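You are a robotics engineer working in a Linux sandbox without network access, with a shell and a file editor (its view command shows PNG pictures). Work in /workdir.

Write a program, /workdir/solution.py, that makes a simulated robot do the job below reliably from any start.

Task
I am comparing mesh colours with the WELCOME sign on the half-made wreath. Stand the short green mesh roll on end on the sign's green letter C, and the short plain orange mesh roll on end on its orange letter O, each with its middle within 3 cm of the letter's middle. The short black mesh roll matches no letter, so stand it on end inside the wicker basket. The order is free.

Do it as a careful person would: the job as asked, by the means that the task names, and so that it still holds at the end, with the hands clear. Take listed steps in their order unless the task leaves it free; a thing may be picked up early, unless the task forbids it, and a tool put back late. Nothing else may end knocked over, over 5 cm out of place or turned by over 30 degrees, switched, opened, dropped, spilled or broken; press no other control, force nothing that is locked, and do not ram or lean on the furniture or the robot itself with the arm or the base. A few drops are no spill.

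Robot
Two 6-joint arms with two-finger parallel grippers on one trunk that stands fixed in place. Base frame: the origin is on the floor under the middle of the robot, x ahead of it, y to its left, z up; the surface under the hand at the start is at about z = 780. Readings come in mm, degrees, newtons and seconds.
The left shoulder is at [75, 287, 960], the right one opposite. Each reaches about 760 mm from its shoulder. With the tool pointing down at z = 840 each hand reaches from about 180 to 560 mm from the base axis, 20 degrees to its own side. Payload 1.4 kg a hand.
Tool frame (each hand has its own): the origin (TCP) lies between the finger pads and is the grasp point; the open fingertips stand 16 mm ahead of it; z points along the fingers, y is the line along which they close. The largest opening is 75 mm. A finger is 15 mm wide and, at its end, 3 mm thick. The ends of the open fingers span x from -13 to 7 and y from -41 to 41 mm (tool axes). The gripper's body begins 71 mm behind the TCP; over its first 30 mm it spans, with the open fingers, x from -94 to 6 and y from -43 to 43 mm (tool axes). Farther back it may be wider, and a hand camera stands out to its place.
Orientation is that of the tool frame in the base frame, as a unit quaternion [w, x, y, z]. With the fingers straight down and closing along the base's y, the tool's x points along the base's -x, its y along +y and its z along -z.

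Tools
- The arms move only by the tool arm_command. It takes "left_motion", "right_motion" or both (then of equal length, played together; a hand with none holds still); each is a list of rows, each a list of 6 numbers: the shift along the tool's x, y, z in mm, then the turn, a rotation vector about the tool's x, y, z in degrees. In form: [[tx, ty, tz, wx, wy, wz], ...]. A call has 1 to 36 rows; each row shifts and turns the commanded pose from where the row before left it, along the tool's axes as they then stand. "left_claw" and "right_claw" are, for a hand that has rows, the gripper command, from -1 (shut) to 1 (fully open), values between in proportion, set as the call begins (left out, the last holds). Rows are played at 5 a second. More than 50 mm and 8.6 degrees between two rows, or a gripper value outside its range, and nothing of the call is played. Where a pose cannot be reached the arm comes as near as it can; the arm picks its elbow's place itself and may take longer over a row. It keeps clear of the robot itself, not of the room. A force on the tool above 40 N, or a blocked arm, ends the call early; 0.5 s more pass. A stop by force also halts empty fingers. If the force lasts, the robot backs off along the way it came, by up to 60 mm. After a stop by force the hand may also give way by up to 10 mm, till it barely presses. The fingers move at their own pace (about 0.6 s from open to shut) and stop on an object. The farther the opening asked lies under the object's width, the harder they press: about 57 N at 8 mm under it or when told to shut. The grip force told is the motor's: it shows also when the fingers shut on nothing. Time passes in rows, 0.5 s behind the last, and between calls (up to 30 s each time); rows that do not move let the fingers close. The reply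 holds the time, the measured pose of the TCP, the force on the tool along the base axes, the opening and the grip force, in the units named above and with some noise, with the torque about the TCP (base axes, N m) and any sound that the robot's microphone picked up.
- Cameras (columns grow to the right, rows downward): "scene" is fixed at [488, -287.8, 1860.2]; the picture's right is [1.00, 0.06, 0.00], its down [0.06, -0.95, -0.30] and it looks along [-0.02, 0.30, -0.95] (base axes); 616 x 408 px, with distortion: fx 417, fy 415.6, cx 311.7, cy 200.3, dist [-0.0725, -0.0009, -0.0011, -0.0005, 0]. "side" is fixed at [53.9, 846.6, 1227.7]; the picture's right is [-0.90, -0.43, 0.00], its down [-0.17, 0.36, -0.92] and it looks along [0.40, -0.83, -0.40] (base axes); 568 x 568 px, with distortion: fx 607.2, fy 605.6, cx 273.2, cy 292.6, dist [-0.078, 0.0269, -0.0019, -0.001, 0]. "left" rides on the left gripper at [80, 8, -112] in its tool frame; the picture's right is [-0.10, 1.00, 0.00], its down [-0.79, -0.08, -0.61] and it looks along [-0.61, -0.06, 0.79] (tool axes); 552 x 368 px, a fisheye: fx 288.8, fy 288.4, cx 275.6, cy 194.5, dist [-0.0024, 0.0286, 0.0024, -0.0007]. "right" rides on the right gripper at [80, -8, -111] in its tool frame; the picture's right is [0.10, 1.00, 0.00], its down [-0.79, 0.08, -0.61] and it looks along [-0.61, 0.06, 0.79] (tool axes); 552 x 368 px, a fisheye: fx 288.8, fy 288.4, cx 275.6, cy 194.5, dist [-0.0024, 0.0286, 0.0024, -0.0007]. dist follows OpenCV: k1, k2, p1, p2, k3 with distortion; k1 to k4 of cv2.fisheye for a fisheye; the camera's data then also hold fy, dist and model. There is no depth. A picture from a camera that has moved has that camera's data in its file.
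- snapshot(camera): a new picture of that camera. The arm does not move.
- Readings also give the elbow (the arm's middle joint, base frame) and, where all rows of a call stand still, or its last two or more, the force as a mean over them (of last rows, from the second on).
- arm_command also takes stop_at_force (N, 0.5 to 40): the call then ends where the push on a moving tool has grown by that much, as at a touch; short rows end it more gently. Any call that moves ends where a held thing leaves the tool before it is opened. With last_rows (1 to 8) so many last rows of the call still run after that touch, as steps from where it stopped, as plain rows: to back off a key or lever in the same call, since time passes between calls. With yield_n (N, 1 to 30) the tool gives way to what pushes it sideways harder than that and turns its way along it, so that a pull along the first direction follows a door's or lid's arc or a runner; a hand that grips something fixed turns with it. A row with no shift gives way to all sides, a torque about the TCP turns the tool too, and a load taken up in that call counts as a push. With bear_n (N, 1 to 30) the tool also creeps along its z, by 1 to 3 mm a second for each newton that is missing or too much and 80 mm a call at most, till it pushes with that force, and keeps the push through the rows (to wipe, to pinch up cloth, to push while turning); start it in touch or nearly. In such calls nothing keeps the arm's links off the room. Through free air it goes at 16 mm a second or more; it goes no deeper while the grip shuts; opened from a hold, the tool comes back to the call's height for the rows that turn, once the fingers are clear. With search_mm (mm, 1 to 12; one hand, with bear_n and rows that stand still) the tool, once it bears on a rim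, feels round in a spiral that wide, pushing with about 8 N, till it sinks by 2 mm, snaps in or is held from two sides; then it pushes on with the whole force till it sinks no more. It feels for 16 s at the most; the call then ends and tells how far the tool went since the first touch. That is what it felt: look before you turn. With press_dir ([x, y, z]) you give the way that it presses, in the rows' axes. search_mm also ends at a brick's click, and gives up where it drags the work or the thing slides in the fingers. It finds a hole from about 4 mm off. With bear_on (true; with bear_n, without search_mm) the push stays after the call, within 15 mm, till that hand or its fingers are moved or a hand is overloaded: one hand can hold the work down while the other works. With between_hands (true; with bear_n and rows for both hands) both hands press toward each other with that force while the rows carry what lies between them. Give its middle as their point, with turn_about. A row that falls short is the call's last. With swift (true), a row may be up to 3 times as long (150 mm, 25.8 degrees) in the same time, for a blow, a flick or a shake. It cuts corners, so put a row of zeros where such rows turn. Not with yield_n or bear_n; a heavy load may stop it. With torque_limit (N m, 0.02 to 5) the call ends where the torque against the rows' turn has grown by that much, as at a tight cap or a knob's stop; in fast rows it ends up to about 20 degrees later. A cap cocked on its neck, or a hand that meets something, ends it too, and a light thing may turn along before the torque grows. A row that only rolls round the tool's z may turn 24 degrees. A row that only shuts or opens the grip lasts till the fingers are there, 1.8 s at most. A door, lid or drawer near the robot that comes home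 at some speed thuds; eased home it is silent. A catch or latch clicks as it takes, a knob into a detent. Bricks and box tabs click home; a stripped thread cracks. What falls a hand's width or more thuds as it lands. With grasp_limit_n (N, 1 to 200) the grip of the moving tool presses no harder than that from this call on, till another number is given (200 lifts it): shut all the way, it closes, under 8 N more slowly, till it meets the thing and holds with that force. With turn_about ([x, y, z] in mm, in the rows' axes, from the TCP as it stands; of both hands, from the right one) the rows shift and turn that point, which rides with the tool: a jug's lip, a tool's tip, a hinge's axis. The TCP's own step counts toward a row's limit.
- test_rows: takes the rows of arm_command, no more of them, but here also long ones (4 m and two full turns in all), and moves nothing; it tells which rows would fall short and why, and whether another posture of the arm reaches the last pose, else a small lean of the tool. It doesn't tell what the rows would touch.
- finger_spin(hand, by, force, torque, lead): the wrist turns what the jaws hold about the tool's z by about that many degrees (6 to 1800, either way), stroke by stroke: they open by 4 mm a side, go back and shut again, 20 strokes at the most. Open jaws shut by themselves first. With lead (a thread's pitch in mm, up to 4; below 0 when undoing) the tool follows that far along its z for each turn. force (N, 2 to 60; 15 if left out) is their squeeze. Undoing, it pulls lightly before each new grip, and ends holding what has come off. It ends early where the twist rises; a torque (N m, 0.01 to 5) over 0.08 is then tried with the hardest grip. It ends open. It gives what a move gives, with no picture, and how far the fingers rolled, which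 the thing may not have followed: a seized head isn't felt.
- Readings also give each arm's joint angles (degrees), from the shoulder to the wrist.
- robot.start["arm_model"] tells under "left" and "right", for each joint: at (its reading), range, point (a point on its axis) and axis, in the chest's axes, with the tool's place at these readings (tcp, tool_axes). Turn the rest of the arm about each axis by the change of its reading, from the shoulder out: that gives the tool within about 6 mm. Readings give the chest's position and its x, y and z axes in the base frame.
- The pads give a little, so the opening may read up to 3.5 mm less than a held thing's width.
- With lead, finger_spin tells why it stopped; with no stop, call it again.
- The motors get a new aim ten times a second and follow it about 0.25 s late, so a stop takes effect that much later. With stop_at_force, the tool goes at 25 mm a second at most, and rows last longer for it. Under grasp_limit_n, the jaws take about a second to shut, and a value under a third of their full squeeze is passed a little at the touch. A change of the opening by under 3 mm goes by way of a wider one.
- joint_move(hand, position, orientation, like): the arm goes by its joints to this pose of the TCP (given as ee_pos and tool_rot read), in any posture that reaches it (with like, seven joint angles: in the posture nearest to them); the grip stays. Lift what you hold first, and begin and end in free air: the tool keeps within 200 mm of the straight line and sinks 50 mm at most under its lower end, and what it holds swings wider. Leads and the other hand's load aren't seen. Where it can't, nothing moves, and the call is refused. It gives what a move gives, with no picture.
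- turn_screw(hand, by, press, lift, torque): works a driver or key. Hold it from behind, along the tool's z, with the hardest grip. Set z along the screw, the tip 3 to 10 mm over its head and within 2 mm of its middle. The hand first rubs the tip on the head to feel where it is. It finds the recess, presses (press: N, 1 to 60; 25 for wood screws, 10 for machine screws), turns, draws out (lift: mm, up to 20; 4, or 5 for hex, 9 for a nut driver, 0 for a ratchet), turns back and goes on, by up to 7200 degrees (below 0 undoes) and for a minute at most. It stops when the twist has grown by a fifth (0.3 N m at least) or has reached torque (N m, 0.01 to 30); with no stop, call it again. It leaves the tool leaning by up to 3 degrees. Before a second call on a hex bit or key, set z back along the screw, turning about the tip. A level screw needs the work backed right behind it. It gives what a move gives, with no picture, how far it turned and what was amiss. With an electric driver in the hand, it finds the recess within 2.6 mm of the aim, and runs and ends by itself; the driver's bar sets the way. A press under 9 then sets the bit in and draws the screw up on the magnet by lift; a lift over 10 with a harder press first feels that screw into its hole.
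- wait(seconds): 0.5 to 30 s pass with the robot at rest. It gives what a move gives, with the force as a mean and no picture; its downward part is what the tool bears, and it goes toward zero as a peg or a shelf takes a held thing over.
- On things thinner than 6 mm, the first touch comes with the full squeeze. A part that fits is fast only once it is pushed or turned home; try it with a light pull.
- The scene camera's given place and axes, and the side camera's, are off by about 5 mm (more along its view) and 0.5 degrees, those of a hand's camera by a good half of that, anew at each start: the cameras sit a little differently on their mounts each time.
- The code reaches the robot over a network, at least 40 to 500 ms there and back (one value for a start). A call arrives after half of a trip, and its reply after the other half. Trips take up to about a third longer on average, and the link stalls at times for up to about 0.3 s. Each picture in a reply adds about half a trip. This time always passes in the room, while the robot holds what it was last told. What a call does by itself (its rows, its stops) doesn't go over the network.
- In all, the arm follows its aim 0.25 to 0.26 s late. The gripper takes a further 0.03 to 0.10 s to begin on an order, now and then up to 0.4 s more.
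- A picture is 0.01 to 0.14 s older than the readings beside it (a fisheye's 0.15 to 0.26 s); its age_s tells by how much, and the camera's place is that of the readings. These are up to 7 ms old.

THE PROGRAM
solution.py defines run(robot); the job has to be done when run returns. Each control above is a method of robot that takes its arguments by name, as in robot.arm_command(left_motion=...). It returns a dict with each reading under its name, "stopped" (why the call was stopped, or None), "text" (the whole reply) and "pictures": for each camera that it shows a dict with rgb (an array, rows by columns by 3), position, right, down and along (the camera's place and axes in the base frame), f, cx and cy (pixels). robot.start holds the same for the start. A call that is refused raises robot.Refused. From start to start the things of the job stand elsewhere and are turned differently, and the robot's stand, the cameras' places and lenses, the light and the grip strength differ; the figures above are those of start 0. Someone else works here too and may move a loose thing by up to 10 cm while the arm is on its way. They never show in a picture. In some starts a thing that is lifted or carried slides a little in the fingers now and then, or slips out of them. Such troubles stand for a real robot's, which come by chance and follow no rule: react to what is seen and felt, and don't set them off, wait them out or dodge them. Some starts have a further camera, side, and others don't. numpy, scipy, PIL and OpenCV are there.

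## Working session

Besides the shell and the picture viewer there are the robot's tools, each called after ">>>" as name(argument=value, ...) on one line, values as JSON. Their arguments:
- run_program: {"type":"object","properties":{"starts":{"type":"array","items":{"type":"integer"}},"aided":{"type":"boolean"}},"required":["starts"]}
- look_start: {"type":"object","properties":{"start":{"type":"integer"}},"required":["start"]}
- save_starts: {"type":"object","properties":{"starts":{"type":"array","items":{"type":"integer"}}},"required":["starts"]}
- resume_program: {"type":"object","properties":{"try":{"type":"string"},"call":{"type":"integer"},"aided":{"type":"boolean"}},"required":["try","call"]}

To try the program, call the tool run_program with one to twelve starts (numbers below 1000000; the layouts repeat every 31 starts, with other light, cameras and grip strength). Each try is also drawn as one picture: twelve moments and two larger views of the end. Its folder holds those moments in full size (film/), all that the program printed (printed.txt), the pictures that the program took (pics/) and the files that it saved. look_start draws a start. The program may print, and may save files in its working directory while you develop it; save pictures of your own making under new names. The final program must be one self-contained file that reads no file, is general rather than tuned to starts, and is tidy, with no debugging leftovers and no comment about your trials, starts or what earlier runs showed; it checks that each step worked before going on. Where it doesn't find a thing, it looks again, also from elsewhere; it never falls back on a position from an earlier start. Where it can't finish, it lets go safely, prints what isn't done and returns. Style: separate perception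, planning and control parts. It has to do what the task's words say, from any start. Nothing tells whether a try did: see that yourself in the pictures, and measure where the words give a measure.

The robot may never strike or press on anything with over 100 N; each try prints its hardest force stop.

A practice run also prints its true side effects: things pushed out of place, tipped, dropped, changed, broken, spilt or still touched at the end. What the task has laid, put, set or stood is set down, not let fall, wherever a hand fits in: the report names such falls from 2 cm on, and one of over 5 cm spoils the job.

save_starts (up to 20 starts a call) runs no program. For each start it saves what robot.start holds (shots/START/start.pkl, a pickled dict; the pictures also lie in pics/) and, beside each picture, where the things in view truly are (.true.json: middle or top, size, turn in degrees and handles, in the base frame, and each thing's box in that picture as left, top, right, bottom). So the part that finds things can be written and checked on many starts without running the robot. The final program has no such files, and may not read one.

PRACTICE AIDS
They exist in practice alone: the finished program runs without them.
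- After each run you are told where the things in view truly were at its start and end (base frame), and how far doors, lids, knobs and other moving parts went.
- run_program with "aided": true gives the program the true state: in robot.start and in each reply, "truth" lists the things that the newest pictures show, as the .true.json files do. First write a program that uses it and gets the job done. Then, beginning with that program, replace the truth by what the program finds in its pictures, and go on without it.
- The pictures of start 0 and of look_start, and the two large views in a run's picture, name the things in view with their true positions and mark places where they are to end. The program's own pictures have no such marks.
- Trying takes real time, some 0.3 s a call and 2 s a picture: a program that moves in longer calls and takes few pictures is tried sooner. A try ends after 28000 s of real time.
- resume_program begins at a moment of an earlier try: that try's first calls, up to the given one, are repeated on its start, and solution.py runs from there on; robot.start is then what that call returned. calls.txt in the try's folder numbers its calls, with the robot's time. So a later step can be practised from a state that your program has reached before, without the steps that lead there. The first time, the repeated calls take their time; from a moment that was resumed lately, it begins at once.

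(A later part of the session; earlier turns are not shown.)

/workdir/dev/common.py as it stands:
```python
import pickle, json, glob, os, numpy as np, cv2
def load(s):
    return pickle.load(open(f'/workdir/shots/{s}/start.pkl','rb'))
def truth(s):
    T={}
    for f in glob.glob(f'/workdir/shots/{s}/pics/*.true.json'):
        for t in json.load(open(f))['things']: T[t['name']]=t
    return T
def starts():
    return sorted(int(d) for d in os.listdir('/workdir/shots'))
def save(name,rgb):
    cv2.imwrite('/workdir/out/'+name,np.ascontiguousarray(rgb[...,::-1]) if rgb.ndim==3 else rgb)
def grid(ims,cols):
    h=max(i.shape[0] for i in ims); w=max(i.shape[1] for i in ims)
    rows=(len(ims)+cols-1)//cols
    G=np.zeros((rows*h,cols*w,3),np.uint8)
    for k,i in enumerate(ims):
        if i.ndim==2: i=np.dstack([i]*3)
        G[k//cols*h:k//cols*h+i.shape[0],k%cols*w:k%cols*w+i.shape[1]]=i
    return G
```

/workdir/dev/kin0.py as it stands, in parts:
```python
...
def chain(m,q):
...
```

```bash
mkdir -p /workdir/parts; cd /workdir/parts; cat > 0_model.py <<'E'
"""Stand the green and the orange mesh roll on the C and the O of the WELCOME sign,
and the black one in the wicker basket.

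The program loops: look at the table, choose the easiest roll that is not in its place,
move it, and look again. Parts: model, perception, planning, control, job.
Lengths are in mm, angles in degrees, places in the robot's base frame.
"""
from dataclasses import dataclass, field, replace

import cv2
import numpy as np
from scipy.ndimage import map_coordinates
from scipy.optimize import least_squares
from scipy.sparse.csgraph import dijkstra
from scipy.spatial import Delaunay
from scipy.spatial.transform import Rotation

# --------------------------------------------------------------------------------------
# Model: the things and the robot
# --------------------------------------------------------------------------------------

UP = np.array([0.0, 0.0, 1.0])
TABLE_Z = 780.0
ROLL_RADIUS, ROLL_LENGTH = 27.5, 140.0

SIGN_Z = TABLE_Z + 24
SIGN_HALF = np.array([238.0, 76.0])
# The middles of the letters in the sign's own frame: x along the word, y to the letters' heads.
FLAGS = (("orange", -198, 17), ("cream", -132, 8), ("purple", -66, 2), ("green", 0, 0),
         ("orange", 66, 2), ("cream", 132, 6), ("purple", 196, 12))
LETTER_OF = {"green": np.array(FLAGS[3][1:], float), "orange": np.array(FLAGS[4][1:], float)}

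BASKET_FLOOR_Z, BASKET_RIM_Z = TABLE_Z + 8, TABLE_Z + 90
BASKET_RIM_HALF, BASKET_FOOT_HALF = np.array([130.0, 100.0]), np.array([112.0, 82.0])
BASKET_WALL = 12.0

ERRANDS = {"green": "on the letter C", "orange": "on the letter O", "black": "in the basket"}

HANDS = ("left", "right")
OPEN_WIDTH = 75.0


def turn(axis, degrees):
    """Rotation matrices about coordinate axis 0, 1 or 2."""
    angle = np.radians(degrees)
    i, j = (axis + 1) % 3, (axis + 2) % 3
    matrix = np.zeros(np.shape(angle) + (3, 3))
    matrix[..., axis, axis] = 1
    matrix[..., i, i] = matrix[..., j, j] = np.cos(angle)
    matrix[..., j, i] = np.sin(angle)
    matrix[..., i, j] = -np.sin(angle)
    return matrix


def norm(vectors):
    return np.sqrt(np.einsum("...i,...i", vectors, vectors))


def unit(vectors):
    return vectors / (norm(vectors)[..., None] + 1e-12)


def wrap(degrees):
    return (degrees + 180) % 360 - 180


def atan2(y, x):
    return np.degrees(np.arctan2(y, x))


def swing(start, end):
    """The smallest rotation that takes one unit vector to another."""
    cross = np.cross(start, end)
    return Rotation.from_rotvec(unit(cross) * np.arctan2(norm(cross), start @ end)).as_matrix()


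def tool_axes(pose):
    """A pose is (x, y, z, heading, lean, pitch): pitch 0 is level, 90 fingers down,
    and lean is the slope of the line along which the fingers close."""
    return turn(2, pose[..., 3]) @ turn(0, pose[..., 4]) @ turn(1, 90 + pose[..., 5])


def as_pose(position, axes):
    heading = atan2(-axes[..., 0, 1], axes[..., 1, 1])
    lean = np.degrees(np.arcsin(np.clip(axes[..., 2, 1], -1, 1)))
    pitch = atan2(-axes[..., 2, 2], -axes[..., 2, 0])
    return np.concatenate([position, np.stack([heading, lean, pitch], -1)], -1)


def raised(pose, height):
    return pose + np.multiply.outer(height, [0, 0, 1, 0, 0, 0])


@dataclass
class Roll:
    centre: np.ndarray
    axis: np.ndarray

    @classmethod
    def on_end(cls, xy, surface_z):
        return cls(np.array([xy[0], xy[1], surface_z + ROLL_LENGTH / 2]), UP)

    @classmethod
    def lying(cls, xy, surface_z, heading):
        return cls(np.array([xy[0], xy[1], surface_z + ROLL_RADIUS]), turn(2, heading)[:, 0])

    @property
    def stands(self):
        return self.axis[2] > 0.9

    def in_tool(self, pose):
        axes = tool_axes(pose)
        return Roll((self.centre - pose[:3]) @ axes, self.axis @ axes)

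    def from_tool(self, pose):
        axes = tool_axes(pose)
        return Roll(pose[:3] + axes @ self.centre, axes @ self.axis)


@dataclass
class Frame:
    """Where the sign or the basket is on the table."""
    origin: np.ndarray
    yaw: float

    def to_base(self, xy):
        return self.origin + xy @ turn(2, self.yaw)[:2, :2].T

    def to_own(self, points):
        return (points[..., :2] - self.origin) @ turn(2, self.yaw)[:2, :2]


@dataclass
class World:
    sign: Frame = None
    basket: Frame = None
    rolls: dict = field(default_factory=dict)

    def without(self, colour):
        return replace(self, rolls={c: roll for c, roll in self.rolls.items() if c != colour})

    def surface_z(self, points):
        """The height of what a roll at these places rests on."""
        z = np.full(points.shape[:-1], TABLE_Z)
        for frame, half, top in ((self.sign, SIGN_HALF, SIGN_Z),
                                 (self.basket, BASKET_FOOT_HALF, BASKET_FLOOR_Z)):
            if frame is not None:
                z = np.where((np.abs(frame.to_own(points)) < half).all(-1), top, z)
        return z


class Chain:
    """One arm's kinematics and shape.

    Joints: base yaw, shoulder, elbow, wrist pitch, wrist yaw, wrist roll.
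    """
    SHOULDER, UPPER_ARM = np.array([20.0, 0, 0]), np.array([0, 0, 264.0])
    FOREARM, WRIST, HAND = np.array([-60.0, 0, 245]), np.array([0, 0, 74.0]), np.array([44, 0, 166.3])
    LOWEST, HIGHEST = np.array([-120, -84, 26, -85, -85, -114]), np.array([120, 114, 172, 85, 85, 114])
    # Balls that cover a finger (x, z, radius) and the gripper with its camera (x, y, z, radius).
    FINGER = np.array([[-3, 12, 4], [3, -10, 6], [-28, -10, 5], [-2, -32, 10], [-55, -32, 8],
                       [-6, -52, 14], [-45, -52, 12], [-85, -55, 10]], float)
    GRIPPER = np.array([[-15, -25, -78, 22], [-15, 25, -78, 22], [-70, -25, -82, 26],
                        [-70, 25, -82, 26], [-44, 0, -115, 32], [-44, 0, -165, 34], [10, 0, -122, 8],
                        [35, 0, -122, 10], [60, 0, -122, 12], [87, 0, -119, 21]], float)

    def __init__(self, hand):
        self.side = 1 if hand == "left" else -1
        self.base = np.array([60.0, 300.0 * self.side, 960.0])
        self.skew = np.eye(3)    # how the gripper truly sits against its reading, in its own axes

    def links(self, q):
        """The joints' places from the shoulder to the TCP, the wrist's axes and the tool's as read."""
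        plane = turn(2, q[..., 0])
        slopes = np.cumsum(q[..., 1:4], -1)
        places = [self.base + plane @ self.SHOULDER]
        for i, link in enumerate((self.UPPER_ARM, self.FOREARM, self.WRIST)):
            wrist = plane @ turn(1, slopes[..., i])
            places.append(places[-1] + wrist @ link)
        tool = wrist @ turn(0, -q[..., 4]) @ turn(2, q[..., 5])
        return places + [places[-1] + tool @ self.HAND], wrist, tool

    def joints(self, pose):
        """The joint angles for true poses, and the degrees left to the nearest limit."""
        tool = tool_axes(pose) @ self.skew.T
        centre = pose[..., :3] - tool @ self.HAND - self.base
        yaw = atan2(centre[..., 1], centre[..., 0])
        local = turn(2, -yaw) @ tool
        slope = 90 + atan2(-local[..., 2, 2], local[..., 0, 2])
        wrist = turn(1, slope) @ self.WRIST
        out = norm(centre[..., :2]) - self.SHOULDER[0] - wrist[..., 0]
        up = centre[..., 2] - wrist[..., 2]
        upper, fore = norm(self.UPPER_ARM), norm(self.FOREARM)
        bend = np.arccos(np.clip((out**2 + up**2 - upper**2 - fore**2) / (2 * upper * fore), -1, 1))
        shoulder = atan2(out, up) - atan2(fore * np.sin(bend), upper + fore * np.cos(bend))
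        elbow = np.degrees(bend) - atan2(self.FOREARM[0], self.FOREARM[2])
        q = np.stack([yaw, shoulder, elbow, slope - shoulder - elbow,
                      np.degrees(np.arcsin(np.clip(local[..., 1, 2], -1, 1))),
                      atan2(local[..., 1, 0], local[..., 1, 1])], -1)
        return q, np.minimum(q - self.LOWEST, self.HIGHEST - q).min(-1)

    def pose(self, q):
        places, _, tool = self.links(q)
        return as_pose(places[-1], tool @ self.skew)

    def from_reading(self, angles):
        a, s = angles, self.side
        return np.array([-s * a[0], a[1], a[3], a[4], s * (a[5] - 90), -s * a[6]])

    def to_reading(self, q):
        s = self.side
        return np.array([-s * q[0], q[1], 0, q[2], q[3], 90 + s * q[4], -s * q[5]])

    def balls(self, q, width, load=None):
        """Centres and radii of balls that cover the arm and the roll it holds (in tool axes)."""
        (shoulder, elbow, pitch_joint, yaw_joint, tcp), wrist, tool = self.links(q)
        x, z, radius = self.FINGER.T
        hand = [np.column_stack([x, s * (width / 2 + radius), z, radius]) for s in (-1, 1)]
        hand.append(self.GRIPPER)
        if load is not None:
            along = np.linspace(-1, 1, 5)[:, None] * (ROLL_LENGTH / 2 - ROLL_RADIUS)
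            hand.append(np.column_stack([load.centre + along * load.axis, np.full(5, ROLL_RADIUS)]))
        hand = np.vstack(hand)
        arm = [yaw_joint - 62 * wrist[..., 0]]
        arm += [pitch_joint + t * (elbow - pitch_joint) for t in np.linspace(0, 1, 6)]
        arm += [elbow + t * (shoulder - elbow) for t in (0.2, 0.4, 0.6)]
        centres = tcp[..., None, :] + hand[:, :3] @ np.swapaxes(tool @ self.skew, -1, -2)
        return (np.concatenate([centres, np.stack(arm, -2)], -2),
                np.concatenate([hand[:, 3], np.full(len(arm), 38.0)]))

E
cat > 2_planning.py <<'E'

# --------------------------------------------------------------------------------------
# Planning
# --------------------------------------------------------------------------------------

GRIP_DEPTH = 32.0        # the TCP's distance from the roll's upper end
GRIP_AHEAD = 2.0         # the roll's axis lies this far ahead of the TCP
GRIP_PITCHES = {6: 2.0, 10: 0.5, 15: 0.0, 25: 0.0, 35: 0.5, 45: 0.3, 55: 0.0, 65: 0.0, 80: 0.3,
                100: 1.0, 115: 1.0, 130: 1.0, 150: 1.0, -45: 1.0, -30: 1.0, -10: 1.0}    # with costs
HOVER = 62.0             # from a grasp up to where the fingers are clear of the roll
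LIFT = 32.0              # a carried roll's height over what it passes
ROOMY, TIGHT = 45.0, 6.0    # clearances that cost nothing, and that are just allowed
LETTER_SPREAD = 9.0      # each roll keeps this far off its letter's middle, for the fingers' sake
LETTER_AIM, LETTER_ACCEPT = 19.0, 24.0
AWKWARD = 14.0           # beyond this cost a roll is rather moved in two steps


def beyond(*excesses):
    """Signed distance to a box or cylinder, from the excess over its half size in each direction."""
    return (np.sqrt(sum(np.maximum(e, 0) ** 2 for e in excesses))
            + np.minimum(np.maximum.reduce(excesses), 0))


def block_distance(xy, z, half, top):
    return beyond(np.abs(xy[..., 0]) - half[0], np.abs(xy[..., 1]) - half[1], z - top)


def roll_distance(roll, points):
    offset = points - roll.centre
    along = offset @ roll.axis
    across = np.sqrt(np.maximum(norm(offset) ** 2 - along ** 2, 0))
    return beyond(across - ROLL_RADIUS, np.abs(along) - ROLL_LENGTH / 2)


def basket_wall_distance(basket, points):
    z = points[..., 2]
    flare = np.clip((z - TABLE_Z) / (BASKET_RIM_Z - TABLE_Z), 0, 1)[..., None]
    half = BASKET_FOOT_HALF + flare * (BASKET_RIM_HALF - BASKET_FOOT_HALF)
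    corner = 25.0
    excess = np.abs(basket.to_own(points)) - half + corner
    outside = beyond(excess[..., 0], excess[..., 1]) - corner
    return beyond(np.abs(outside + BASKET_WALL / 2) - BASKET_WALL / 2, z - BASKET_RIM_Z)


class Space:
    """The room that one arm has among the things, the trunk and the other arm."""

    def __init__(self, chain, world, other_arm):
        self.chain, self.world = chain, world
        centres, radii = other_arm
        self.other_centres, self.other_radii = centres[::3], radii[::3] + 20

    def clearance(self, q, load=None):
        """The least gap in each posture. Gaps to surfaces of well-known height count for more."""
        world = self.world
        points, radii = self.chain.balls(q, OPEN_WIDTH if load is None else 2 * ROLL_RADIUS, load)
        xy, z = points[..., :2], points[..., 2]
        gaps = [(1.5, z - TABLE_Z - 2),
                (1.3, beyond(np.abs(xy[..., 0] - 57) - 118, np.abs(xy[..., 1]) - 420, np.abs(z - 865) - 30)),
                (1.0, norm(xy - [-30, 0]) - 30)]
        gaps += [(1.0, roll_distance(roll, points)) for roll in world.rolls.values()]
        if world.basket is not None:
            gaps.append((1.2, basket_wall_distance(world.basket, points)))
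        if world.sign is not None:
            own = world.sign.to_own(points)
            gaps.append((1.5, block_distance(own, z, SIGN_HALF + [0, 35], SIGN_Z)))
            gaps.append((1.0, block_distance(own - [-175, 135], z, [105, 95], TABLE_Z + 110)))    # curls
        gaps += [(1.0, norm(points - c) - r) for c, r in zip(self.other_centres, self.other_radii)]
        return np.min([weight * (gap - radii).min(-1) for weight, gap in gaps], 0)

    def rate(self, poses, load=None):
        """Joint angles, margins to their limits and clearances (-inf out of reach) of poses."""
        q, margin = self.chain.joints(poses)
        clearance = np.full(margin.shape, -np.inf)
        if (margin >= 0).any():
            clearance[margin >= 0] = self.clearance(q[margin >= 0], load)
        return q, margin, clearance

    def above(self, poses, height):
        """The poses raised, and drawn back or tilted up as little as the arm's reach needs."""
        poses = raised(poses, height)
        back = unit(self.chain.base[:2] - poses[..., :2])
        for _ in range(12):
            q, _ = self.chain.joints(poses)
            poses[..., :2] += 2.5 * back * (q[..., 2:3] < Chain.LOWEST[2] + 2)
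            poses[..., 5] -= 1.5 * (q[..., 3] > Chain.HIGHEST[3] - 1)
        return poses

    def polar(self, poses):
        """Poses as radius and bearing from the shoulder, with the heading against the bearing."""
        out = poses.copy()
        xy = poses[..., :2] - self.chain.base[:2]
        out[..., 0], out[..., 1] = norm(xy), atan2(xy[..., 1], xy[..., 0])
        out[..., 3] = wrap(poses[..., 3] - out[..., 1])
        return out

    def cartesian(self, polar):
        out = polar.copy()
        out[..., :2] = self.chain.base[:2] + polar[..., :1] * turn(2, polar[..., 1])[..., :2, 0]
        out[..., 3] = polar[..., 3] + polar[..., 1]
        return out

    def route(self, start, goal, load=None):
        """The cheapest way between two poses as (poses, cost), or None.

        Cost grows with length, with nearness to things, and with the height of a carried roll.
        """
        ends = self.polar(np.array([start, goal]))
        end_clearance = self.clearance(self.chain.joints(np.array([start, goal]))[0], load).min()
        random = np.random.default_rng(0)
        for count in (0, 36, 80):
            nodes = np.vstack([ends, self.waypoints(ends, count, random)]) if count else ends
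            first, second = np.triu_indices(len(nodes), 1)
            lengths = travel(self.cartesian(nodes[first]), self.cartesian(nodes[second])) + 1
            steps = np.ceil(lengths / 20).astype(int) + 1
            edge = np.repeat(np.arange(len(steps)), steps)
            share = (np.arange(len(edge)) - (np.cumsum(steps) - steps)[edge] + 0.5) / steps[edge]
            polar = nodes[first][edge] + share[:, None] * (nodes[second] - nodes[first])[edge]
            _, _, clearance = self.rate(self.cartesian(polar), load)
            if not count and clearance.min() < min(end_clearance - 2, ROOMY):
                continue
            toll = 1 + 3 * crowding(clearance, min(TIGHT, end_clearance - 2))
            if load is not None:
                toll += np.maximum(polar[:, 2] - ends[:, 2].min(), 0) / 40
            graph = np.zeros((len(nodes), len(nodes)))
            graph[first, second] = np.bincount(edge, toll) * lengths / steps + 30
            costs, previous = dijkstra(graph, directed=False, indices=1, return_predecessors=True)
            if np.isfinite(costs[0]):
                way, node = [ends[:1]], 0
                while node != 1:
                    way.append(np.linspace(nodes[node], nodes[previous[node]], 41)[1:])
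                    node = previous[node]
                return self.cartesian(np.vstack(way)), costs[0]
        return None

    def waypoints(self, ends, count, random):
        """Polar poses over both ends of a way, and scattered round the line between them."""
        over = [self.polar(self.above(self.cartesian(ends), height)) for height in (45, 90, 140)]
        share = random.uniform(0, 1, (count, 3))[:, [0, 0, 0, 1, 2, 2]]
        scattered = ends[0] + share * (ends[1] - ends[0])
        scattered += random.normal(0, [70, 15, 0, 20, 0, 0], (count, 6))
        scattered[::2, 2] += random.uniform(0, 170, len(scattered[::2]))
        nodes = np.vstack(over + [scattered])
        return nodes[self.chain.joints(self.cartesian(nodes))[1] >= 0]

    def best_grasps(self, rolls, pitch):
        """For each of the rolls, the cost and the pose of the best grasp with this grip pitch."""
        grip = nominal_grip(pitch)
        spins = turn(2, np.arange(-180, 180, 6.0)) @ turn(1, 90.0 + pitch)
        spins = np.concatenate([spins, turn(0, 180.0) @ spins])
        axes = np.array([swing(UP, roll.axis) for roll in rolls])[:, None] @ spins
        poses = as_pose(np.array([roll.centre for roll in rolls])[:, None] - axes @ grip.centre, axes)
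        q, margin, clearance = self.rate(poses)
        fine = clearance > TIGHT
        if fine.any():
            clearance[fine] = np.minimum(clearance[fine], self.rate(self.above(poses[fine], HOVER))[2])
        costs = crowding(clearance, TIGHT) + (q[..., 4] / 60) ** 2 + (q[..., 5] / 90) ** 2
        costs += (np.maximum(8 - margin, 0) / 7) ** 2 + (poses[..., 4] / 15) ** 2
        best = costs.argmin(1)
        return costs.min(1), poses[np.arange(len(rolls)), best]


def crowding(clearance, least):
    """The cost of passing so near to something."""
    return np.where(clearance > least, (np.clip(ROOMY - clearance, 0, 60) / 16) ** 3, np.inf)


def travel(start, end):
    """About how far the parts of the hand move between poses."""
    return norm(end[..., :3] - start[..., :3]) + 2.5 * norm(wrap(end[..., 3:] - start[..., 3:]))


def nominal_grip(pitch):
    """A standing roll, in the axes of a tool that holds it at this pitch."""
    roll = Roll(np.array([GRIP_AHEAD, 0, GRIP_DEPTH - ROLL_LENGTH / 2]), UP)
    return roll.in_tool(np.array([0, 0, 0, 0, 0, pitch], float))


def pose_for(grip, roll, near):
    """The pose closest to `near` in which a roll held as `grip` comes to be where `roll` is."""
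    axes = tool_axes(near)
    held_axis = axes @ grip.axis
    axes = swing(held_axis, roll.axis * np.sign(held_axis @ roll.axis)) @ axes
    return as_pose(roll.centre - axes @ grip.centre, axes)


def is_done(world, colour):
    roll = world.rolls.get(colour)
    if roll is None or not roll.stands:
        return False
    if colour == "black":
        return world.basket is not None and (
            np.abs(world.basket.to_own(roll.centre)) < BASKET_FOOT_HALF - ROLL_RADIUS).all()
    return world.sign is not None and (
        norm(world.sign.to_own(roll.centre) - LETTER_OF[colour]) < LETTER_ACCEPT)


def lattice(half_x, half_y, step):
    """Points of a grid centred on zero."""
    xs, ys = (step * np.arange(-(half // step), half // step + 1) for half in (half_x, half_y))
    return np.stack(np.meshgrid(xs, ys), -1).reshape(-1, 2).astype(float)


def free_of_rolls(world, spots, gap):
    """Which of these places for a roll keep the gap to all others."""
    points = np.array([[spot.centre + t * spot.axis for t in (-45, 0, 45)] for spot in spots])
    free = np.ones(len(spots), bool)
    for roll in world.rolls.values():
        free &= roll_distance(roll, points).min(1) > ROLL_RADIUS + gap
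    return free


def goal_spots(world, colour):
    """The places where a roll may end, and their costs."""
    if colour == "black":
        own = lattice(45, 15, 15)
        costs = norm(own / [30, 15]) ** 2
        spots = [Roll.on_end(xy, BASKET_FLOOR_Z) for xy in world.basket.to_base(own)]
    else:
        letter = LETTER_OF[colour]
        spread = LETTER_SPREAD * unit(letter - np.mean(list(LETTER_OF.values()), 0))
        own = lattice(LETTER_AIM, LETTER_AIM, 3)
        own = own[(norm(own) <= LETTER_AIM) & (own @ spread >= 0)]
        costs = (norm(own - spread) / 7) ** 2 + (np.minimum((own - spread) @ unit(spread), 0) / 3) ** 2
        spots = [Roll.on_end(xy, SIGN_Z) for xy in world.sign.to_base(letter + own)]
    return spots, np.where(free_of_rolls(world.without(colour), spots, 12), costs, np.inf)


def staging_spots(world, colour):
    """Free places to put a roll down and take it anew: between the things, so on the table."""
    sign, roll = world.sign, world.rolls[colour]
    corners = [r.centre[:2] for r in world.rolls.values()] + [world.basket.origin]
    corners += list(sign.to_base(SIGN_HALF * [[1, -1], [-1, -1]]))
    xy = np.mean(corners, 0) + lattice(400, 600, 50)
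    xy = xy[Delaunay(corners).find_simplex(xy) >= 0]
    reach = 70 if roll.stands else 110
    xy = xy[(np.abs(sign.to_own(xy)) > SIGN_HALF + reach + 20).any(1)
            & (np.abs(world.basket.to_own(xy)) > BASKET_RIM_HALF + reach).any(1)]
    spots = [Roll.on_end(p, TABLE_Z) for p in xy]
    if not roll.stands:
        spots += [Roll.lying(p, TABLE_Z, heading) for p in xy[::2] for heading in (0, 45, 90, 135)]
    free = free_of_rolls(world.without(colour), spots, 50) if spots else []
    return [spot for spot, is_free in zip(spots, free) if is_free]


@dataclass
class Transfer:
    """One roll, taken by one hand and put down at a spot."""
    cost: float
    colour: str
    hand: str
    pitch: float
    pick: np.ndarray
    place: np.ndarray
    spot: Roll


def carry_height(world, roll):
    """How far a roll is lifted off its place, or held over it, at the ends of its way."""
    in_basket = world.surface_z(roll.centre) == BASKET_FLOOR_Z
    return LIFT + in_basket * (BASKET_RIM_Z - BASKET_FLOOR_Z)


def transfers(spaces, colour, roll, spots, spot_costs):
    """The best transfer to any of the spots, for each hand and grip pitch that allows one."""
    for hand, space in spaces.items():
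        for pitch, pitch_cost in GRIP_PITCHES.items():
            (pick_cost,), (pick,) = space.best_grasps([roll], pitch)
            if np.isfinite(pick_cost):
                costs, places = space.best_grasps(spots, pitch)
                costs += spot_costs + pick_cost + pitch_cost
                i = costs.argmin()
                if np.isfinite(costs[i]):
                    yield Transfer(costs[i], colour, hand, pitch, pick, places[i], spots[i])


def onward_costs(spaces, starts, spots, spot_costs):
    """For each start, the cost of the best transfer from there to any of the spots."""
    best = np.full(len(starts), np.inf)
    for space in spaces.values():
        for pitch, pitch_cost in GRIP_PITCHES.items():
            place_cost = (space.best_grasps(spots, pitch)[0] + spot_costs).min()
            if np.isfinite(place_cost):
                best = np.minimum(best, space.best_grasps(starts, pitch)[0] + place_cost + pitch_cost)
    return best


def best_carried(world, spaces, candidates):
    """Of the cheapest candidates, the best one with its way from pick to place counted in."""
    best = None
    for plan in sorted(candidates, key=lambda plan: plan.cost)[:4]:
        if best is not None and plan.cost + 3 > best.cost:
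            break
        space = spaces[plan.hand]
        found = space.route(space.above(plan.pick, carry_height(world, world.rolls[plan.colour])),
                            space.above(plan.place, carry_height(world, plan.spot)),
                            nominal_grip(plan.pitch))
        if found is not None and (best is None or plan.cost + found[1] / 400 < best.cost):
            best = replace(plan, cost=plan.cost + found[1] / 400)
    return best


def plan_transfer(world, spaces, colour):
    """The next transfer for a roll: to its goal, or else to a place from which it can get there."""
    roll = world.rolls[colour]
    spots, spot_costs = goal_spots(world, colour)
    best = best_carried(world, spaces, transfers(spaces, colour, roll, spots, spot_costs))
    stages = staging_spots(world, colour) if best is None or best.cost > AWKWARD else []
    if stages:
        costs = onward_costs(spaces, stages, spots, spot_costs) + AWKWARD / 2
        staged = best_carried(world, spaces, transfers(spaces, colour, roll, stages, costs))
        if best is None or (staged is not None and staged.cost < best.cost):
            best = staged
    return best

E
cd ../dev; cat > plan_test.py <<'E'
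import sys,time
from common import *
exec(open('../parts/0_model.py').read()+open('../parts/2_planning.py').read())
np.set_printoptions(precision=0,suppress=True,linewidth=200)
PARK=np.array([35,-30,105,75,0,0.])
def world_of(s):
    T=truth(s)
    w=World(Frame(np.array(T['welcome sign']['centre'][:2]),T['welcome sign']['yaw']),Frame(np.array(T['basket']['top'][:2]),T['basket']['yaw']))
    for c in ['green','orange','black','white']:
        t=T.get(f'narrow {c} mesh roll')
        if t: w.rolls[c]=Roll(np.array(t['centre']),UP)
    return w
if __name__=='__main__':
  ch={h:Chain(h) for h in HANDS}
  park={h:PARK*[ch[h].side,1,1,1,1,1] for h in HANDS}
  for s in range(31):
    w=world_of(s);o=f'{s:2d} ';t0=time.time()
    for k in range(6):
        todo=[c for c in ERRANDS if not is_done(w,c)]
        if not todo: break
        P=[]
        for c in todo:
            sp={h:Space(ch[h],w.without(c),ch[g].balls(park[g],75)) for h,g in (HANDS,HANDS[::-1])}
            p=plan_transfer(w,sp,c)
            if p: P.append((p,sp))
        if not P: o+=' NONE';break
        p,sp=min(P,key=lambda p:p[0].cost);S=sp[p.hand]
        q,m,cl=S.rate(np.array([p.pick,p.place]))
        way,_=S.route(S.above(p.pick,32),S.above(p.place,carry_height(w,p.spot)),nominal_grip(p.pitch))
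        w.rolls[p.colour]=p.spot
        e=w.sign.to_own(p.spot.centre)-LETTER_OF[p.colour] if p.colour!='black' else w.basket.to_own(p.spot.centre)
        o+=f'| {p.colour[0]}{p.hand[0]} p{p.pitch} c{p.cost:.0f} y{q[0,4]:.0f} cl{cl} e{e} w{S.rate(way,nominal_grip(p.pitch))[2].min():.0f} z{way[:,2].max():.0f}'
    print(o,'%.0fs'%(time.time()-t0),flush=True)
E
python3 plan_test.py
```

```text
 0 | or p15 c2 y1 cl[48. 58.] e[9. 0.] w35 z944| bl p80 c4 y8 cl[38. 73.] e[0. 0.] w38 z1010| gl p10 c7 y3 cl[30. 26.] e[-15.  -9.] w35 z944 7s
 1 | bl p55 c3 y-2 cl[53. 55.] e[0. 0.] w38 z1010| or p10 c6 y62 cl[30. 43.] e[ 9. -3.] w35 z944| gr p10 c10 y5 cl[30. 19.] e[-18.  -6.] w29 z944 6s
 2 | gl p15 c3 y-44 cl[48. 34.] e[-9. -0.] w39 z944| bl p65 c4 y-1 cl[89. 54.] e[0. 0.] w38 z1033| or p10 c13 y52 cl[30. 17.] e[15. -9.] w28 z944 8s
 3 | gr p25 c1 y1 cl[53. 61.] e[-9. -0.] w35 z944| or p25 c3 y-1 cl[55. 37.] e[ 9. -0.] w27 z944| bl p45 c3 y1 cl[45. 42.] e[15. -0.] w-inf z1010 7s
 4 | gl p15 c2 y-2 cl[48. 34.] e[-9. -0.] w37 z944| bl p65 c3 y-1 cl[46. 54.] e[0. 0.] w38 z1010| or p10 c17 y-79 cl[26. 17.] e[15. -9.] w24 z944 9s
 5 | or p25 c1 y9 cl[41. 96.] e[9. 0.] w37 z944| gl p25 c3 y-3 cl[85. 29.] e[-9. -3.] w30 z944| bl p65 c4 y-0 cl[132.  68.] e[0. 0.] w45 z1033 12s
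 6 | or p15 c2 y-0 cl[48. 58.] e[9. 0.] w36 z944| bl p65 c3 y0 cl[69. 54.] e[0. 0.] w38 z1010| gl p10 c8 y-0 cl[30. 26.] e[-15.  -9.] w32 z944 8s
 7 | bl p65 c3 y12 cl[37. 86.] e[0. 0.] w38 z1010| gl p15 c2 y-3 cl[48. 36.] e[-9. -3.] w39 z944| or p15 c9 y56 cl[48. 19.] e[18. -3.] w29 z944 5s
 8 | or p15 c1 y-1 cl[48. 58.] e[9. 0.] w36 z944| bl p65 c3 y0 cl[60. 77.] e[0. 0.] w45 z1022| gl p10 c8 y4 cl[30. 26.] e[-15.  -9.] w35 z944 7s
 9 | bl p45 c3 y-1 cl[69. 54.] e[0. 0.] w40 z1034| or p25 c4 y0 cl[84. 64.] e[ 9. -0.] w26 z991 NONE 9s
10 | br p65 c3 y-10 cl[40. 86.] e[0. 0.] w35 z1031| gr p10 c3 y2 cl[30. 43.] e[-9. -3.] w37 z944| or p10 c12 y-67 cl[30. 19.] e[18. -6.] w29 z944 5s
11 | bl p65 c3 y1 cl[70. 63.] e[0. 0.] w33 z1033| gl p25 c4 y-60 cl[51. 37.] e[-9. -0.] w40 z944| ol p10 c10 y1 cl[30. 18.] e[18. -3.] w27 z944 8s
12 | gl p15 c2 y-2 cl[48. 34.] e[-9. -0.] w37 z944| bl p65 c3 y1 cl[69. 79.] e[0. 0.] w38 z1010| or p10 c12 y-31 cl[30. 17.] e[15. -9.] w28 z944 6s
13 | gl p15 c4 y-50 cl[48. 36.] e[-9. -3.] w39 z944| bl p80 c4 y6 cl[42. 60.] e[0. 0.] w29 z1010| or p15 c9 y-1 cl[48. 19.] e[18. -3.] w29 z944 7s
14 | or p15 c2 y-1 cl[48. 60.] e[12. -3.] w36 z944| bl p80 c4 y8 cl[40. 67.] e[0. 0.] w38 z1010| gl p15 c4 y4 cl[48. 29.] e[-15.  -6.] w37 z944 5s
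15 | gr p15 c3 y40 cl[42. 53.] e[-9. -6.] w38 z944| bl p65 c3 y0 cl[95. 88.] e[0. 0.] w38 z1010| or p15 c9 y67 cl[48. 21.] e[18. -3.] w30 z944 6s
16 | bl p45 c4 y-1 cl[48. 40.] e[0. 0.] w38 z1022| or p10 c5 y61 cl[30. 43.] e[ 9. -3.] w37 z944| gr p10 c11 y-54 cl[30. 19.] e[-18.  -6.] w29 z944 5s
17 | gr p15 c1 y-2 cl[48. 44.] e[-9. -0.] w33 z944| bl p65 c3 y0 cl[52. 70.] e[0. 0.] w38 z1010| or p15 c7 y2 cl[48. 23.] e[15. -6.] w30 z944 5s
18 | or p15 c2 y2 cl[48. 58.] e[9. 0.] w35 z944| bl p55 c3 y-5 cl[38. 73.] e[0. 0.] w38 z1010| gl p10 c8 y-3 cl[30. 26.] e[-15.  -9.] w34 z944 8s
19 | gr p15 c2 y2 cl[44. 41.] e[-9. -0.] w38 z944| bl p55 c2 y0 cl[56. 63.] e[0. 0.] w38 z1010| or p15 c9 y-38 cl[48. 23.] e[18. -6.] w30 z944 5s
20 | or p25 c2 y18 cl[31. 85.] e[9. 0.] w35 z944| bl p55 c3 y-1 cl[51. 60.] e[0. 0.] w38 z1010| gr p15 c8 y12 cl[48. 19.] e[-18.   0.] w28 z944 6s
21 | bl p55 c3 y1 cl[47. 61.] e[0. 0.] w36 z1010| gr p10 c4 y-44 cl[30. 43.] e[-9. -3.] w34 z944| or p10 c10 y1 cl[30. 19.] e[18. -6.] w28 z944 5s
22 | gr p10 c3 y2 cl[30. 43.] e[-9. -3.] w35 z944| bl p55 c3 y-0 cl[125.  54.] e[0. 0.] w45 z1022| or p10 c12 y-51 cl[30. 19.] e[18. -6.] w29 z944 4s
23 | or p25 c1 y-4 cl[85. 96.] e[9. 0.] w35 z944| bl p80 c4 y6 cl[42. 58.] e[0. 0.] w29 z1010| gl p25 c5 y-64 cl[36. 29.] e[-9. -3.] w32 z944 15s
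24 | or p25 c2 y3 cl[71. 84.] e[9. 0.] w34 z944| br p80 c4 y8 cl[39. 64.] e[0. 0.] w38 z1010| gr p15 c4 y-22 cl[48. 28.] e[-12.  -3.] w32 z944 8s
25 | bl p55 c3 y0 cl[45. 54.] e[0. 0.] w38 z1010| gl p15 c2 y-11 cl[41. 36.] e[-9. -3.] w45 z944| or p15 c9 y-38 cl[48. 19.] e[18. -3.] w29 z944 6s
26 | gr p15 c1 y-2 cl[49. 44.] e[-9. -0.] w33 z944| bl p55 c3 y2 cl[53. 42.] e[0. 0.] w30 z1010| or p15 c4 y-12 cl[40. 30.] e[12. -3.] w32 z944 7s
27 | or p15 c2 y1 cl[48. 60.] e[12. -3.] w38 z944| bl p80 c5 y10 cl[38. 76.] e[0. 0.] w23 z1055| gl p15 c5 y-34 cl[48. 29.] e[-15.  -6.] w37 z944 11s
28 | or p25 c1 y2 cl[82. 85.] e[9. 0.] w32 z944| bl p65 c3 y1 cl[43. 77.] e[0. 0.] w38 z1010| gr p15 c9 y62 cl[48. 19.] e[-18.   0.] w29 z944 7s
29 | gl p15 c2 y-29 cl[44. 38.] e[-9. -6.] w33 z944| bl p65 c3 y-1 cl[73. 54.] e[0. 0.] w34 z1033| ol p6 c28 y-37 cl[16.  9.] e[  9. -15.] w18 z944 9s
30 | or p45 c3 y2 cl[ 51. 115.] e[ 9. -0.] w32 z944| bl p35 c7 y-51 cl[31. 35.] e[0. 0.] w34 z1010| gr p15 c9 y0 cl[48. 20.] e[-18.  -3.] w30 z944 13s
```

```bash
cd /workdir/parts; python3 - <<'E'
s=open('2_planning.py').read()
s=s.replace("LETTER_SPREAD = 9.0 ","LETTER_SPREAD = 11.0")
s=s.replace("costs = (norm(own - spread) / 7) ** 2 + (np.minimum((own - spread) @ unit(spread), 0) / 3) ** 2","costs = norm((own - spread) / [2.5, 6]) ** 2")
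s=s.replace("own = lattice(LETTER_AIM, LETTER_AIM, 3)\n","own = spread + lattice(LETTER_AIM, LETTER_AIM, 3)\n")
s+='''
def placing_cost(world, spaces, colour):
    spots, spot_costs = goal_spots(world, colour)
    return min((space.best_grasps(spots, pitch)[0] + spot_costs).min()
               for space in spaces.values() for pitch in GRIP_PITCHES)


def choose_transfer(world, colours, spaces_in):
    """The transfer to do next: an easy one that does not block the way to the other letter."""
    rated = []
    for colour in colours:
        plan = plan_transfer(world, spaces_in(world.without(colour)), colour)
        if plan is None:
            continue
        rating = plan.cost
        for other in set(colours) & set(LETTER_OF) - {colour} if colour in LETTER_OF else ():
            after = replace(world, rolls={**world.rolls, colour: plan.spot})
            rating += min(placing_cost(after, spaces_in(after.without(other)), other), 100) - 3
        rated.append((rating, plan))
    return min(rated, key=lambda item: item[0])[1] if rated else None

'''
open('2_planning.py','w').write(s)
E
cat > 3_control.py <<'E'

# --------------------------------------------------------------------------------------
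# Control
# --------------------------------------------------------------------------------------

FAST, CARRY, SLOW = 42.0, 26.0, 12.0    # top speeds, in mm a row


class Trouble(Exception):
    """A step did not work out as planned."""


class Link:
    """The calls to the robot, and its latest readings."""

    def __init__(self, robot):
        self.robot, self.readings = robot, dict(robot.start)

    def call(self, name, **arguments):
        try:
            reply = getattr(self.robot, name)(**arguments)
        except self.robot.Refused as refusal:
            raise Trouble(f"{name} was refused: {refusal}") from None
        self.readings.update(reply)
        return reply


class Arm:
    """Moves one arm along given poses, with the joints' friction allowed for."""
    FRICTION_LAG = np.array([0.18, 0.6, 0.5, 0.43, 0.3, 0.22])
    SAG = np.array([0, 0.1, 0.2, -0.13, 0, 0])
    REST = [[0.0] * 6]

    def __init__(self, link, hand):
        self.link, self.hand, self.chain = link, hand, Chain(hand)
        self.aim = self.joints           # the posture wanted
        self.sent = None                 # the posture commanded, while it is known
        self.direction = np.zeros(6)     # which way each joint moved last, -1 to 1

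    @property
    def joints(self):
        return self.chain.from_reading(self.link.readings[f"{self.hand}_joint angles"])

    @property
    def pose(self):
        return self.chain.pose(self.joints)

    @property
    def aimed_pose(self):
        return self.chain.pose(self.aim)

    @property
    def width(self):
        return self.link.readings[f"{self.hand}_gripper_width"]

    def balls(self):
        return self.chain.balls(self.joints, self.width)

    def anchor(self):
        """Rows are relative, so command the present posture outright to know where they begin."""
        self.aim = self.sent = self.joints
        self.direction = np.zeros(6)
        places, _, tool = self.chain.links(self.sent)
        try:
            self.link.call("joint_move", hand=self.hand, position=places[-1].tolist(),
                           orientation=np.roll(Rotation.from_matrix(tool).as_quat(), 1).tolist(),
                           like=self.chain.to_reading(self.sent).tolist())
        except Trouble as trouble:
            print(f"{trouble}; going on from the posture as read")

    def play(self, rows, **options):
        reply = self.link.call("arm_command", **{f"{self.hand}_motion": rows}, **options)
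        if reply["stopped"] or "out of reach" in reply["text"]:
            self.aim, self.sent = self.joints, None
            raise Trouble(f"the {self.hand} arm stopped: {reply['stopped'] or 'out of reach'}")

    def follow(self, poses, speed):
        """Move through closely spaced poses, easing in and out."""
        if self.sent is None:
            self.anchor()
        path = np.vstack([self.aim, self.chain.joints(poses)[0]])
        path[1:] = np.clip(path[1:], Chain.LOWEST - 1.5, Chain.HIGHEST + 1.5)
        places, _, tools = self.chain.links(path)
        turns = np.degrees(Rotation.from_matrix(np.swapaxes(tools[:-1], 1, 2) @ tools[1:]).magnitude())
        durations = np.maximum(norm(np.diff(places[-1], axis=0)) / speed, turns / 6.5)
        durations = np.maximum(durations, np.abs(np.diff(path, axis=0)).max(1) / 12)
        clock = np.concatenate([[0], np.cumsum(durations + 1e-6)])
        cuts = np.linspace(0, clock[-1], int(clock[-1] // 30) + 2)
        for begin, end in zip(cuts, cuts[1:]):
            count = int(np.ceil(end - begin)) + 3 * (end - begin > 1)
            ramp = np.arange(1, count + 1) / 4
            pace = np.cumsum(np.minimum(np.minimum(ramp, ramp[::-1]), 1))
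            times = begin + (end - begin) * pace / pace[-1]
            self.play(self.rows(np.column_stack([np.interp(times, clock, q) for q in path.T])))

    def rows(self, postures):
        """The rows that take the arm through these postures."""
        sent = [self.sent]
        for posture in postures:
            self.direction = np.clip(self.direction + 3 * (posture - self.aim) / self.FRICTION_LAG, -1, 1)
            self.aim = posture
            sent.append(posture - self.SAG + self.direction * self.FRICTION_LAG)
        self.sent = sent[-1]
        places, _, tools = self.chain.links(np.array(sent))
        back = np.swapaxes(tools[:-1], 1, 2)
        shifts = np.einsum("nij,nj->ni", back, np.diff(places[-1], axis=0))
        return np.hstack([shifts, Rotation.from_matrix(back @ tools[1:]).as_rotvec(degrees=True)]).tolist()

    def move_straight(self, pose, speed=SLOW):
        start = self.aimed_pose
        step = np.concatenate([pose[:3] - start[:3], wrap(pose[3:] - start[3:])])
        self.follow(np.linspace(start, start + step, 21)[1:], speed)

    def set_claw(self, value):
        self.play(self.REST * 3, **{f"{self.hand}_claw": value})

E
cat > 4_job.py <<'E'

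# --------------------------------------------------------------------------------------
# The job
# --------------------------------------------------------------------------------------

PARK = np.array([40.0, -30, 105, 72, 0, 0])
CLEAR_Z = 985.0


class Job:
    def __init__(self, robot):
        self.link = Link(robot)
        self.arms = {hand: Arm(self.link, hand) for hand in HANDS}
        self.eyes = Eyes(self.link, self.arms)
        self.world = World()

    def spaces(self, world):
        return {hand: Space(self.arms[hand].chain, world, self.arms[other].balls())
                for hand, other in (HANDS, HANDS[::-1])}

    def go(self, arm, world, goal, load=None):
        found = self.spaces(world)[arm.hand].route(arm.aimed_pose, goal, load)
        if found is None:
            raise Trouble(f"no free way for the {arm.hand} arm")
        arm.follow(found[0], FAST if load is None else CARRY)

    def rise(self, arm, height):
        arm.move_straight(self.spaces(self.world)[arm.hand].above(arm.aimed_pose, height))

    def park(self, arm):
        if arm.aimed_pose[2] < 935:
            self.rise(arm, CLEAR_Z - arm.aimed_pose[2])
        arm.move_straight(arm.chain.pose(np.clip(arm.aim, Chain.LOWEST + 1, Chain.HIGHEST - 1)))
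        self.go(arm, self.world, arm.chain.pose(PARK * [arm.chain.side, 1, 1, 1, 1, 1]))

    def transfer(self, plan):
        arm, colour = self.arms[plan.hand], plan.colour
        space = self.spaces(self.world.without(colour))[plan.hand]
        grip = nominal_grip(plan.pitch)
        self.go(arm, self.world, space.above(plan.pick, 150))
        self.eyes.snap(['scene'], 'high')
        self.eyes.update(self.world)
        if norm(self.world.rolls[colour].centre - grip.from_tool(plan.pick).centre) > 15:
            raise Trouble('moved')
        arm.move_straight(space.above(plan.pick, HOVER), CARRY)
        self.eyes.snap([arm.hand], 'hover')
        self.eyes.update(self.world)
        if norm(self.world.rolls[colour].centre - grip.from_tool(plan.pick).centre) > 15:
            raise Trouble('moved')
        arm.move_straight(plan.pick)
        self.eyes.snap([arm.hand], 'around')
        arm.set_claw(-1)
        self.rise(arm, carry_height(self.world, self.world.rolls[colour]))
        self.eyes.snap([arm.hand, 'scene'], 'lifted')
        self.eyes.update(self.world)
        self.go(arm, self.world.without(colour), space.above(plan.place, carry_height(self.world, plan.spot)), grip)
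        self.eyes.snap([arm.hand, 'scene'], 'over')
        arm.move_straight(raised(plan.place, 8))
        lags = [arm.pose[2] - arm.aimed_pose[2]]
        while lags[-1] < min(lags) + 6 and len(lags) < 12:
            arm.move_straight(raised(arm.aimed_pose, -4))
            lags.append(arm.pose[2] - arm.aimed_pose[2])
        print('lags', np.round(lags, 1))
        arm.set_claw(1)
        self.rise(arm, HOVER + 8)
        self.eyes.snap([arm.hand], 'released')
        self.eyes.update(self.world)

    def run(self):
        self.eyes.update(self.world)
        for _ in range(8):
            for arm in self.arms.values():
                self.park(arm)
            self.eyes.snap(['scene'] + (['left', 'right'] if not _ else []), 'survey')
            self.eyes.update(self.world)
            todo = [colour for colour in ERRANDS if not is_done(self.world, colour)]
            plan = choose_transfer(self.world, todo, self.spaces)
            if plan is None:
                break
            print(plan)
            self.eyes.plan = plan
            try:
                self.transfer(plan)
            except Trouble as trouble:
                print('TROUBLE', trouble)
                arm = self.arms[plan.hand]
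                self.eyes.snap([arm.hand, 'scene'], 'trouble')
                arm.set_claw(1)
                self.rise(arm, HOVER)
        print('left to do', todo)


def run(robot):
    Job(robot).run()
E
cat > ../dev/truth_eyes.py <<'E'

class Eyes:
    def __init__(self, link, arms):
        self.link, self.arms, self.plan = link, arms, None
    def snap(self, cams, tag):
        for c in cams:
            self.link.call('snapshot', camera=c)
            LOG[-1].update(tag=tag, colour=self.plan and self.plan.colour, hand=self.plan and self.plan.hand, pitch=self.plan and self.plan.pitch)
    def update(self, w):
        T = TRUE
        w.sign = Frame(np.array(T['welcome sign']['centre'][:2]), T['welcome sign']['yaw'])
        w.basket = Frame(np.array(T['basket']['top'][:2]), T['basket']['yaw'])
        for c in ['green', 'orange', 'black', 'white']:
            t = T.get(f'narrow {c} mesh roll')
            if t:
                if t['tilt'] > 25: print('lying', t)
                w.rolls[c] = Roll(np.array(t['centre']), UP if t['tilt'] < 25 or t['tilt'] > 155 else turn(2, t['yaw'])[:, 0])
E
cat > ../dev/harness.py <<'E'


# ---- practice harness (not part of the final program)
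import pickle as _pickle, time as _time
LOG, TRUE = [], {}
np.set_printoptions(precision=1, suppress=True, linewidth=200)
class _Recorder:
    def __init__(self, robot):
        self._r, self.Refused, self.start = robot, robot.Refused, robot.start
        self._last = {}
        self._note('start', {}, robot.start)
    def _note(self, name, args, r):
        self._last.update({k: v for k, v in r.items() if k.startswith(('left_', 'right_', 'time_s'))})
        for t in r.get('truth') or []: TRUE[t['name']] = t
        LOG.append({**self._last, **r, 'call': name, 'args': args, 'true': {k: v for k, v in TRUE.items() if 'narrow' in k or 'basket' in k or 'welcome' in k}})
    def __getattr__(self, name):
        def call(**args):
            r = getattr(self._r, name)(**args)
            self._note(name, args, r)
            return r
        return call
_play = Arm.play
def _logged_play(self, rows, **o):
    aim = self.aim.copy()
    try: _play(self, rows, **o)
    finally: LOG[-1].update(hand=self.hand, aim=aim, skew=self.chain.skew.copy())
Arm.play = _logged_play
_run = run
def run(robot):
    t = _time.process_time()
    try: _run(_Recorder(robot))
    finally:
        _pickle.dump(LOG, open('log.pkl', 'wb'))
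        print('cpu %.0f s, %d pictures' % (_time.process_time() - t, sum(len(r['pictures']) for r in LOG)))
E
cd ..; cat parts/0_model.py dev/truth_eyes.py parts/2_planning.py parts/3_control.py parts/4_job.py dev/harness.py > solution.py; python3 -c "import solution"
```

```text
(no output)
```

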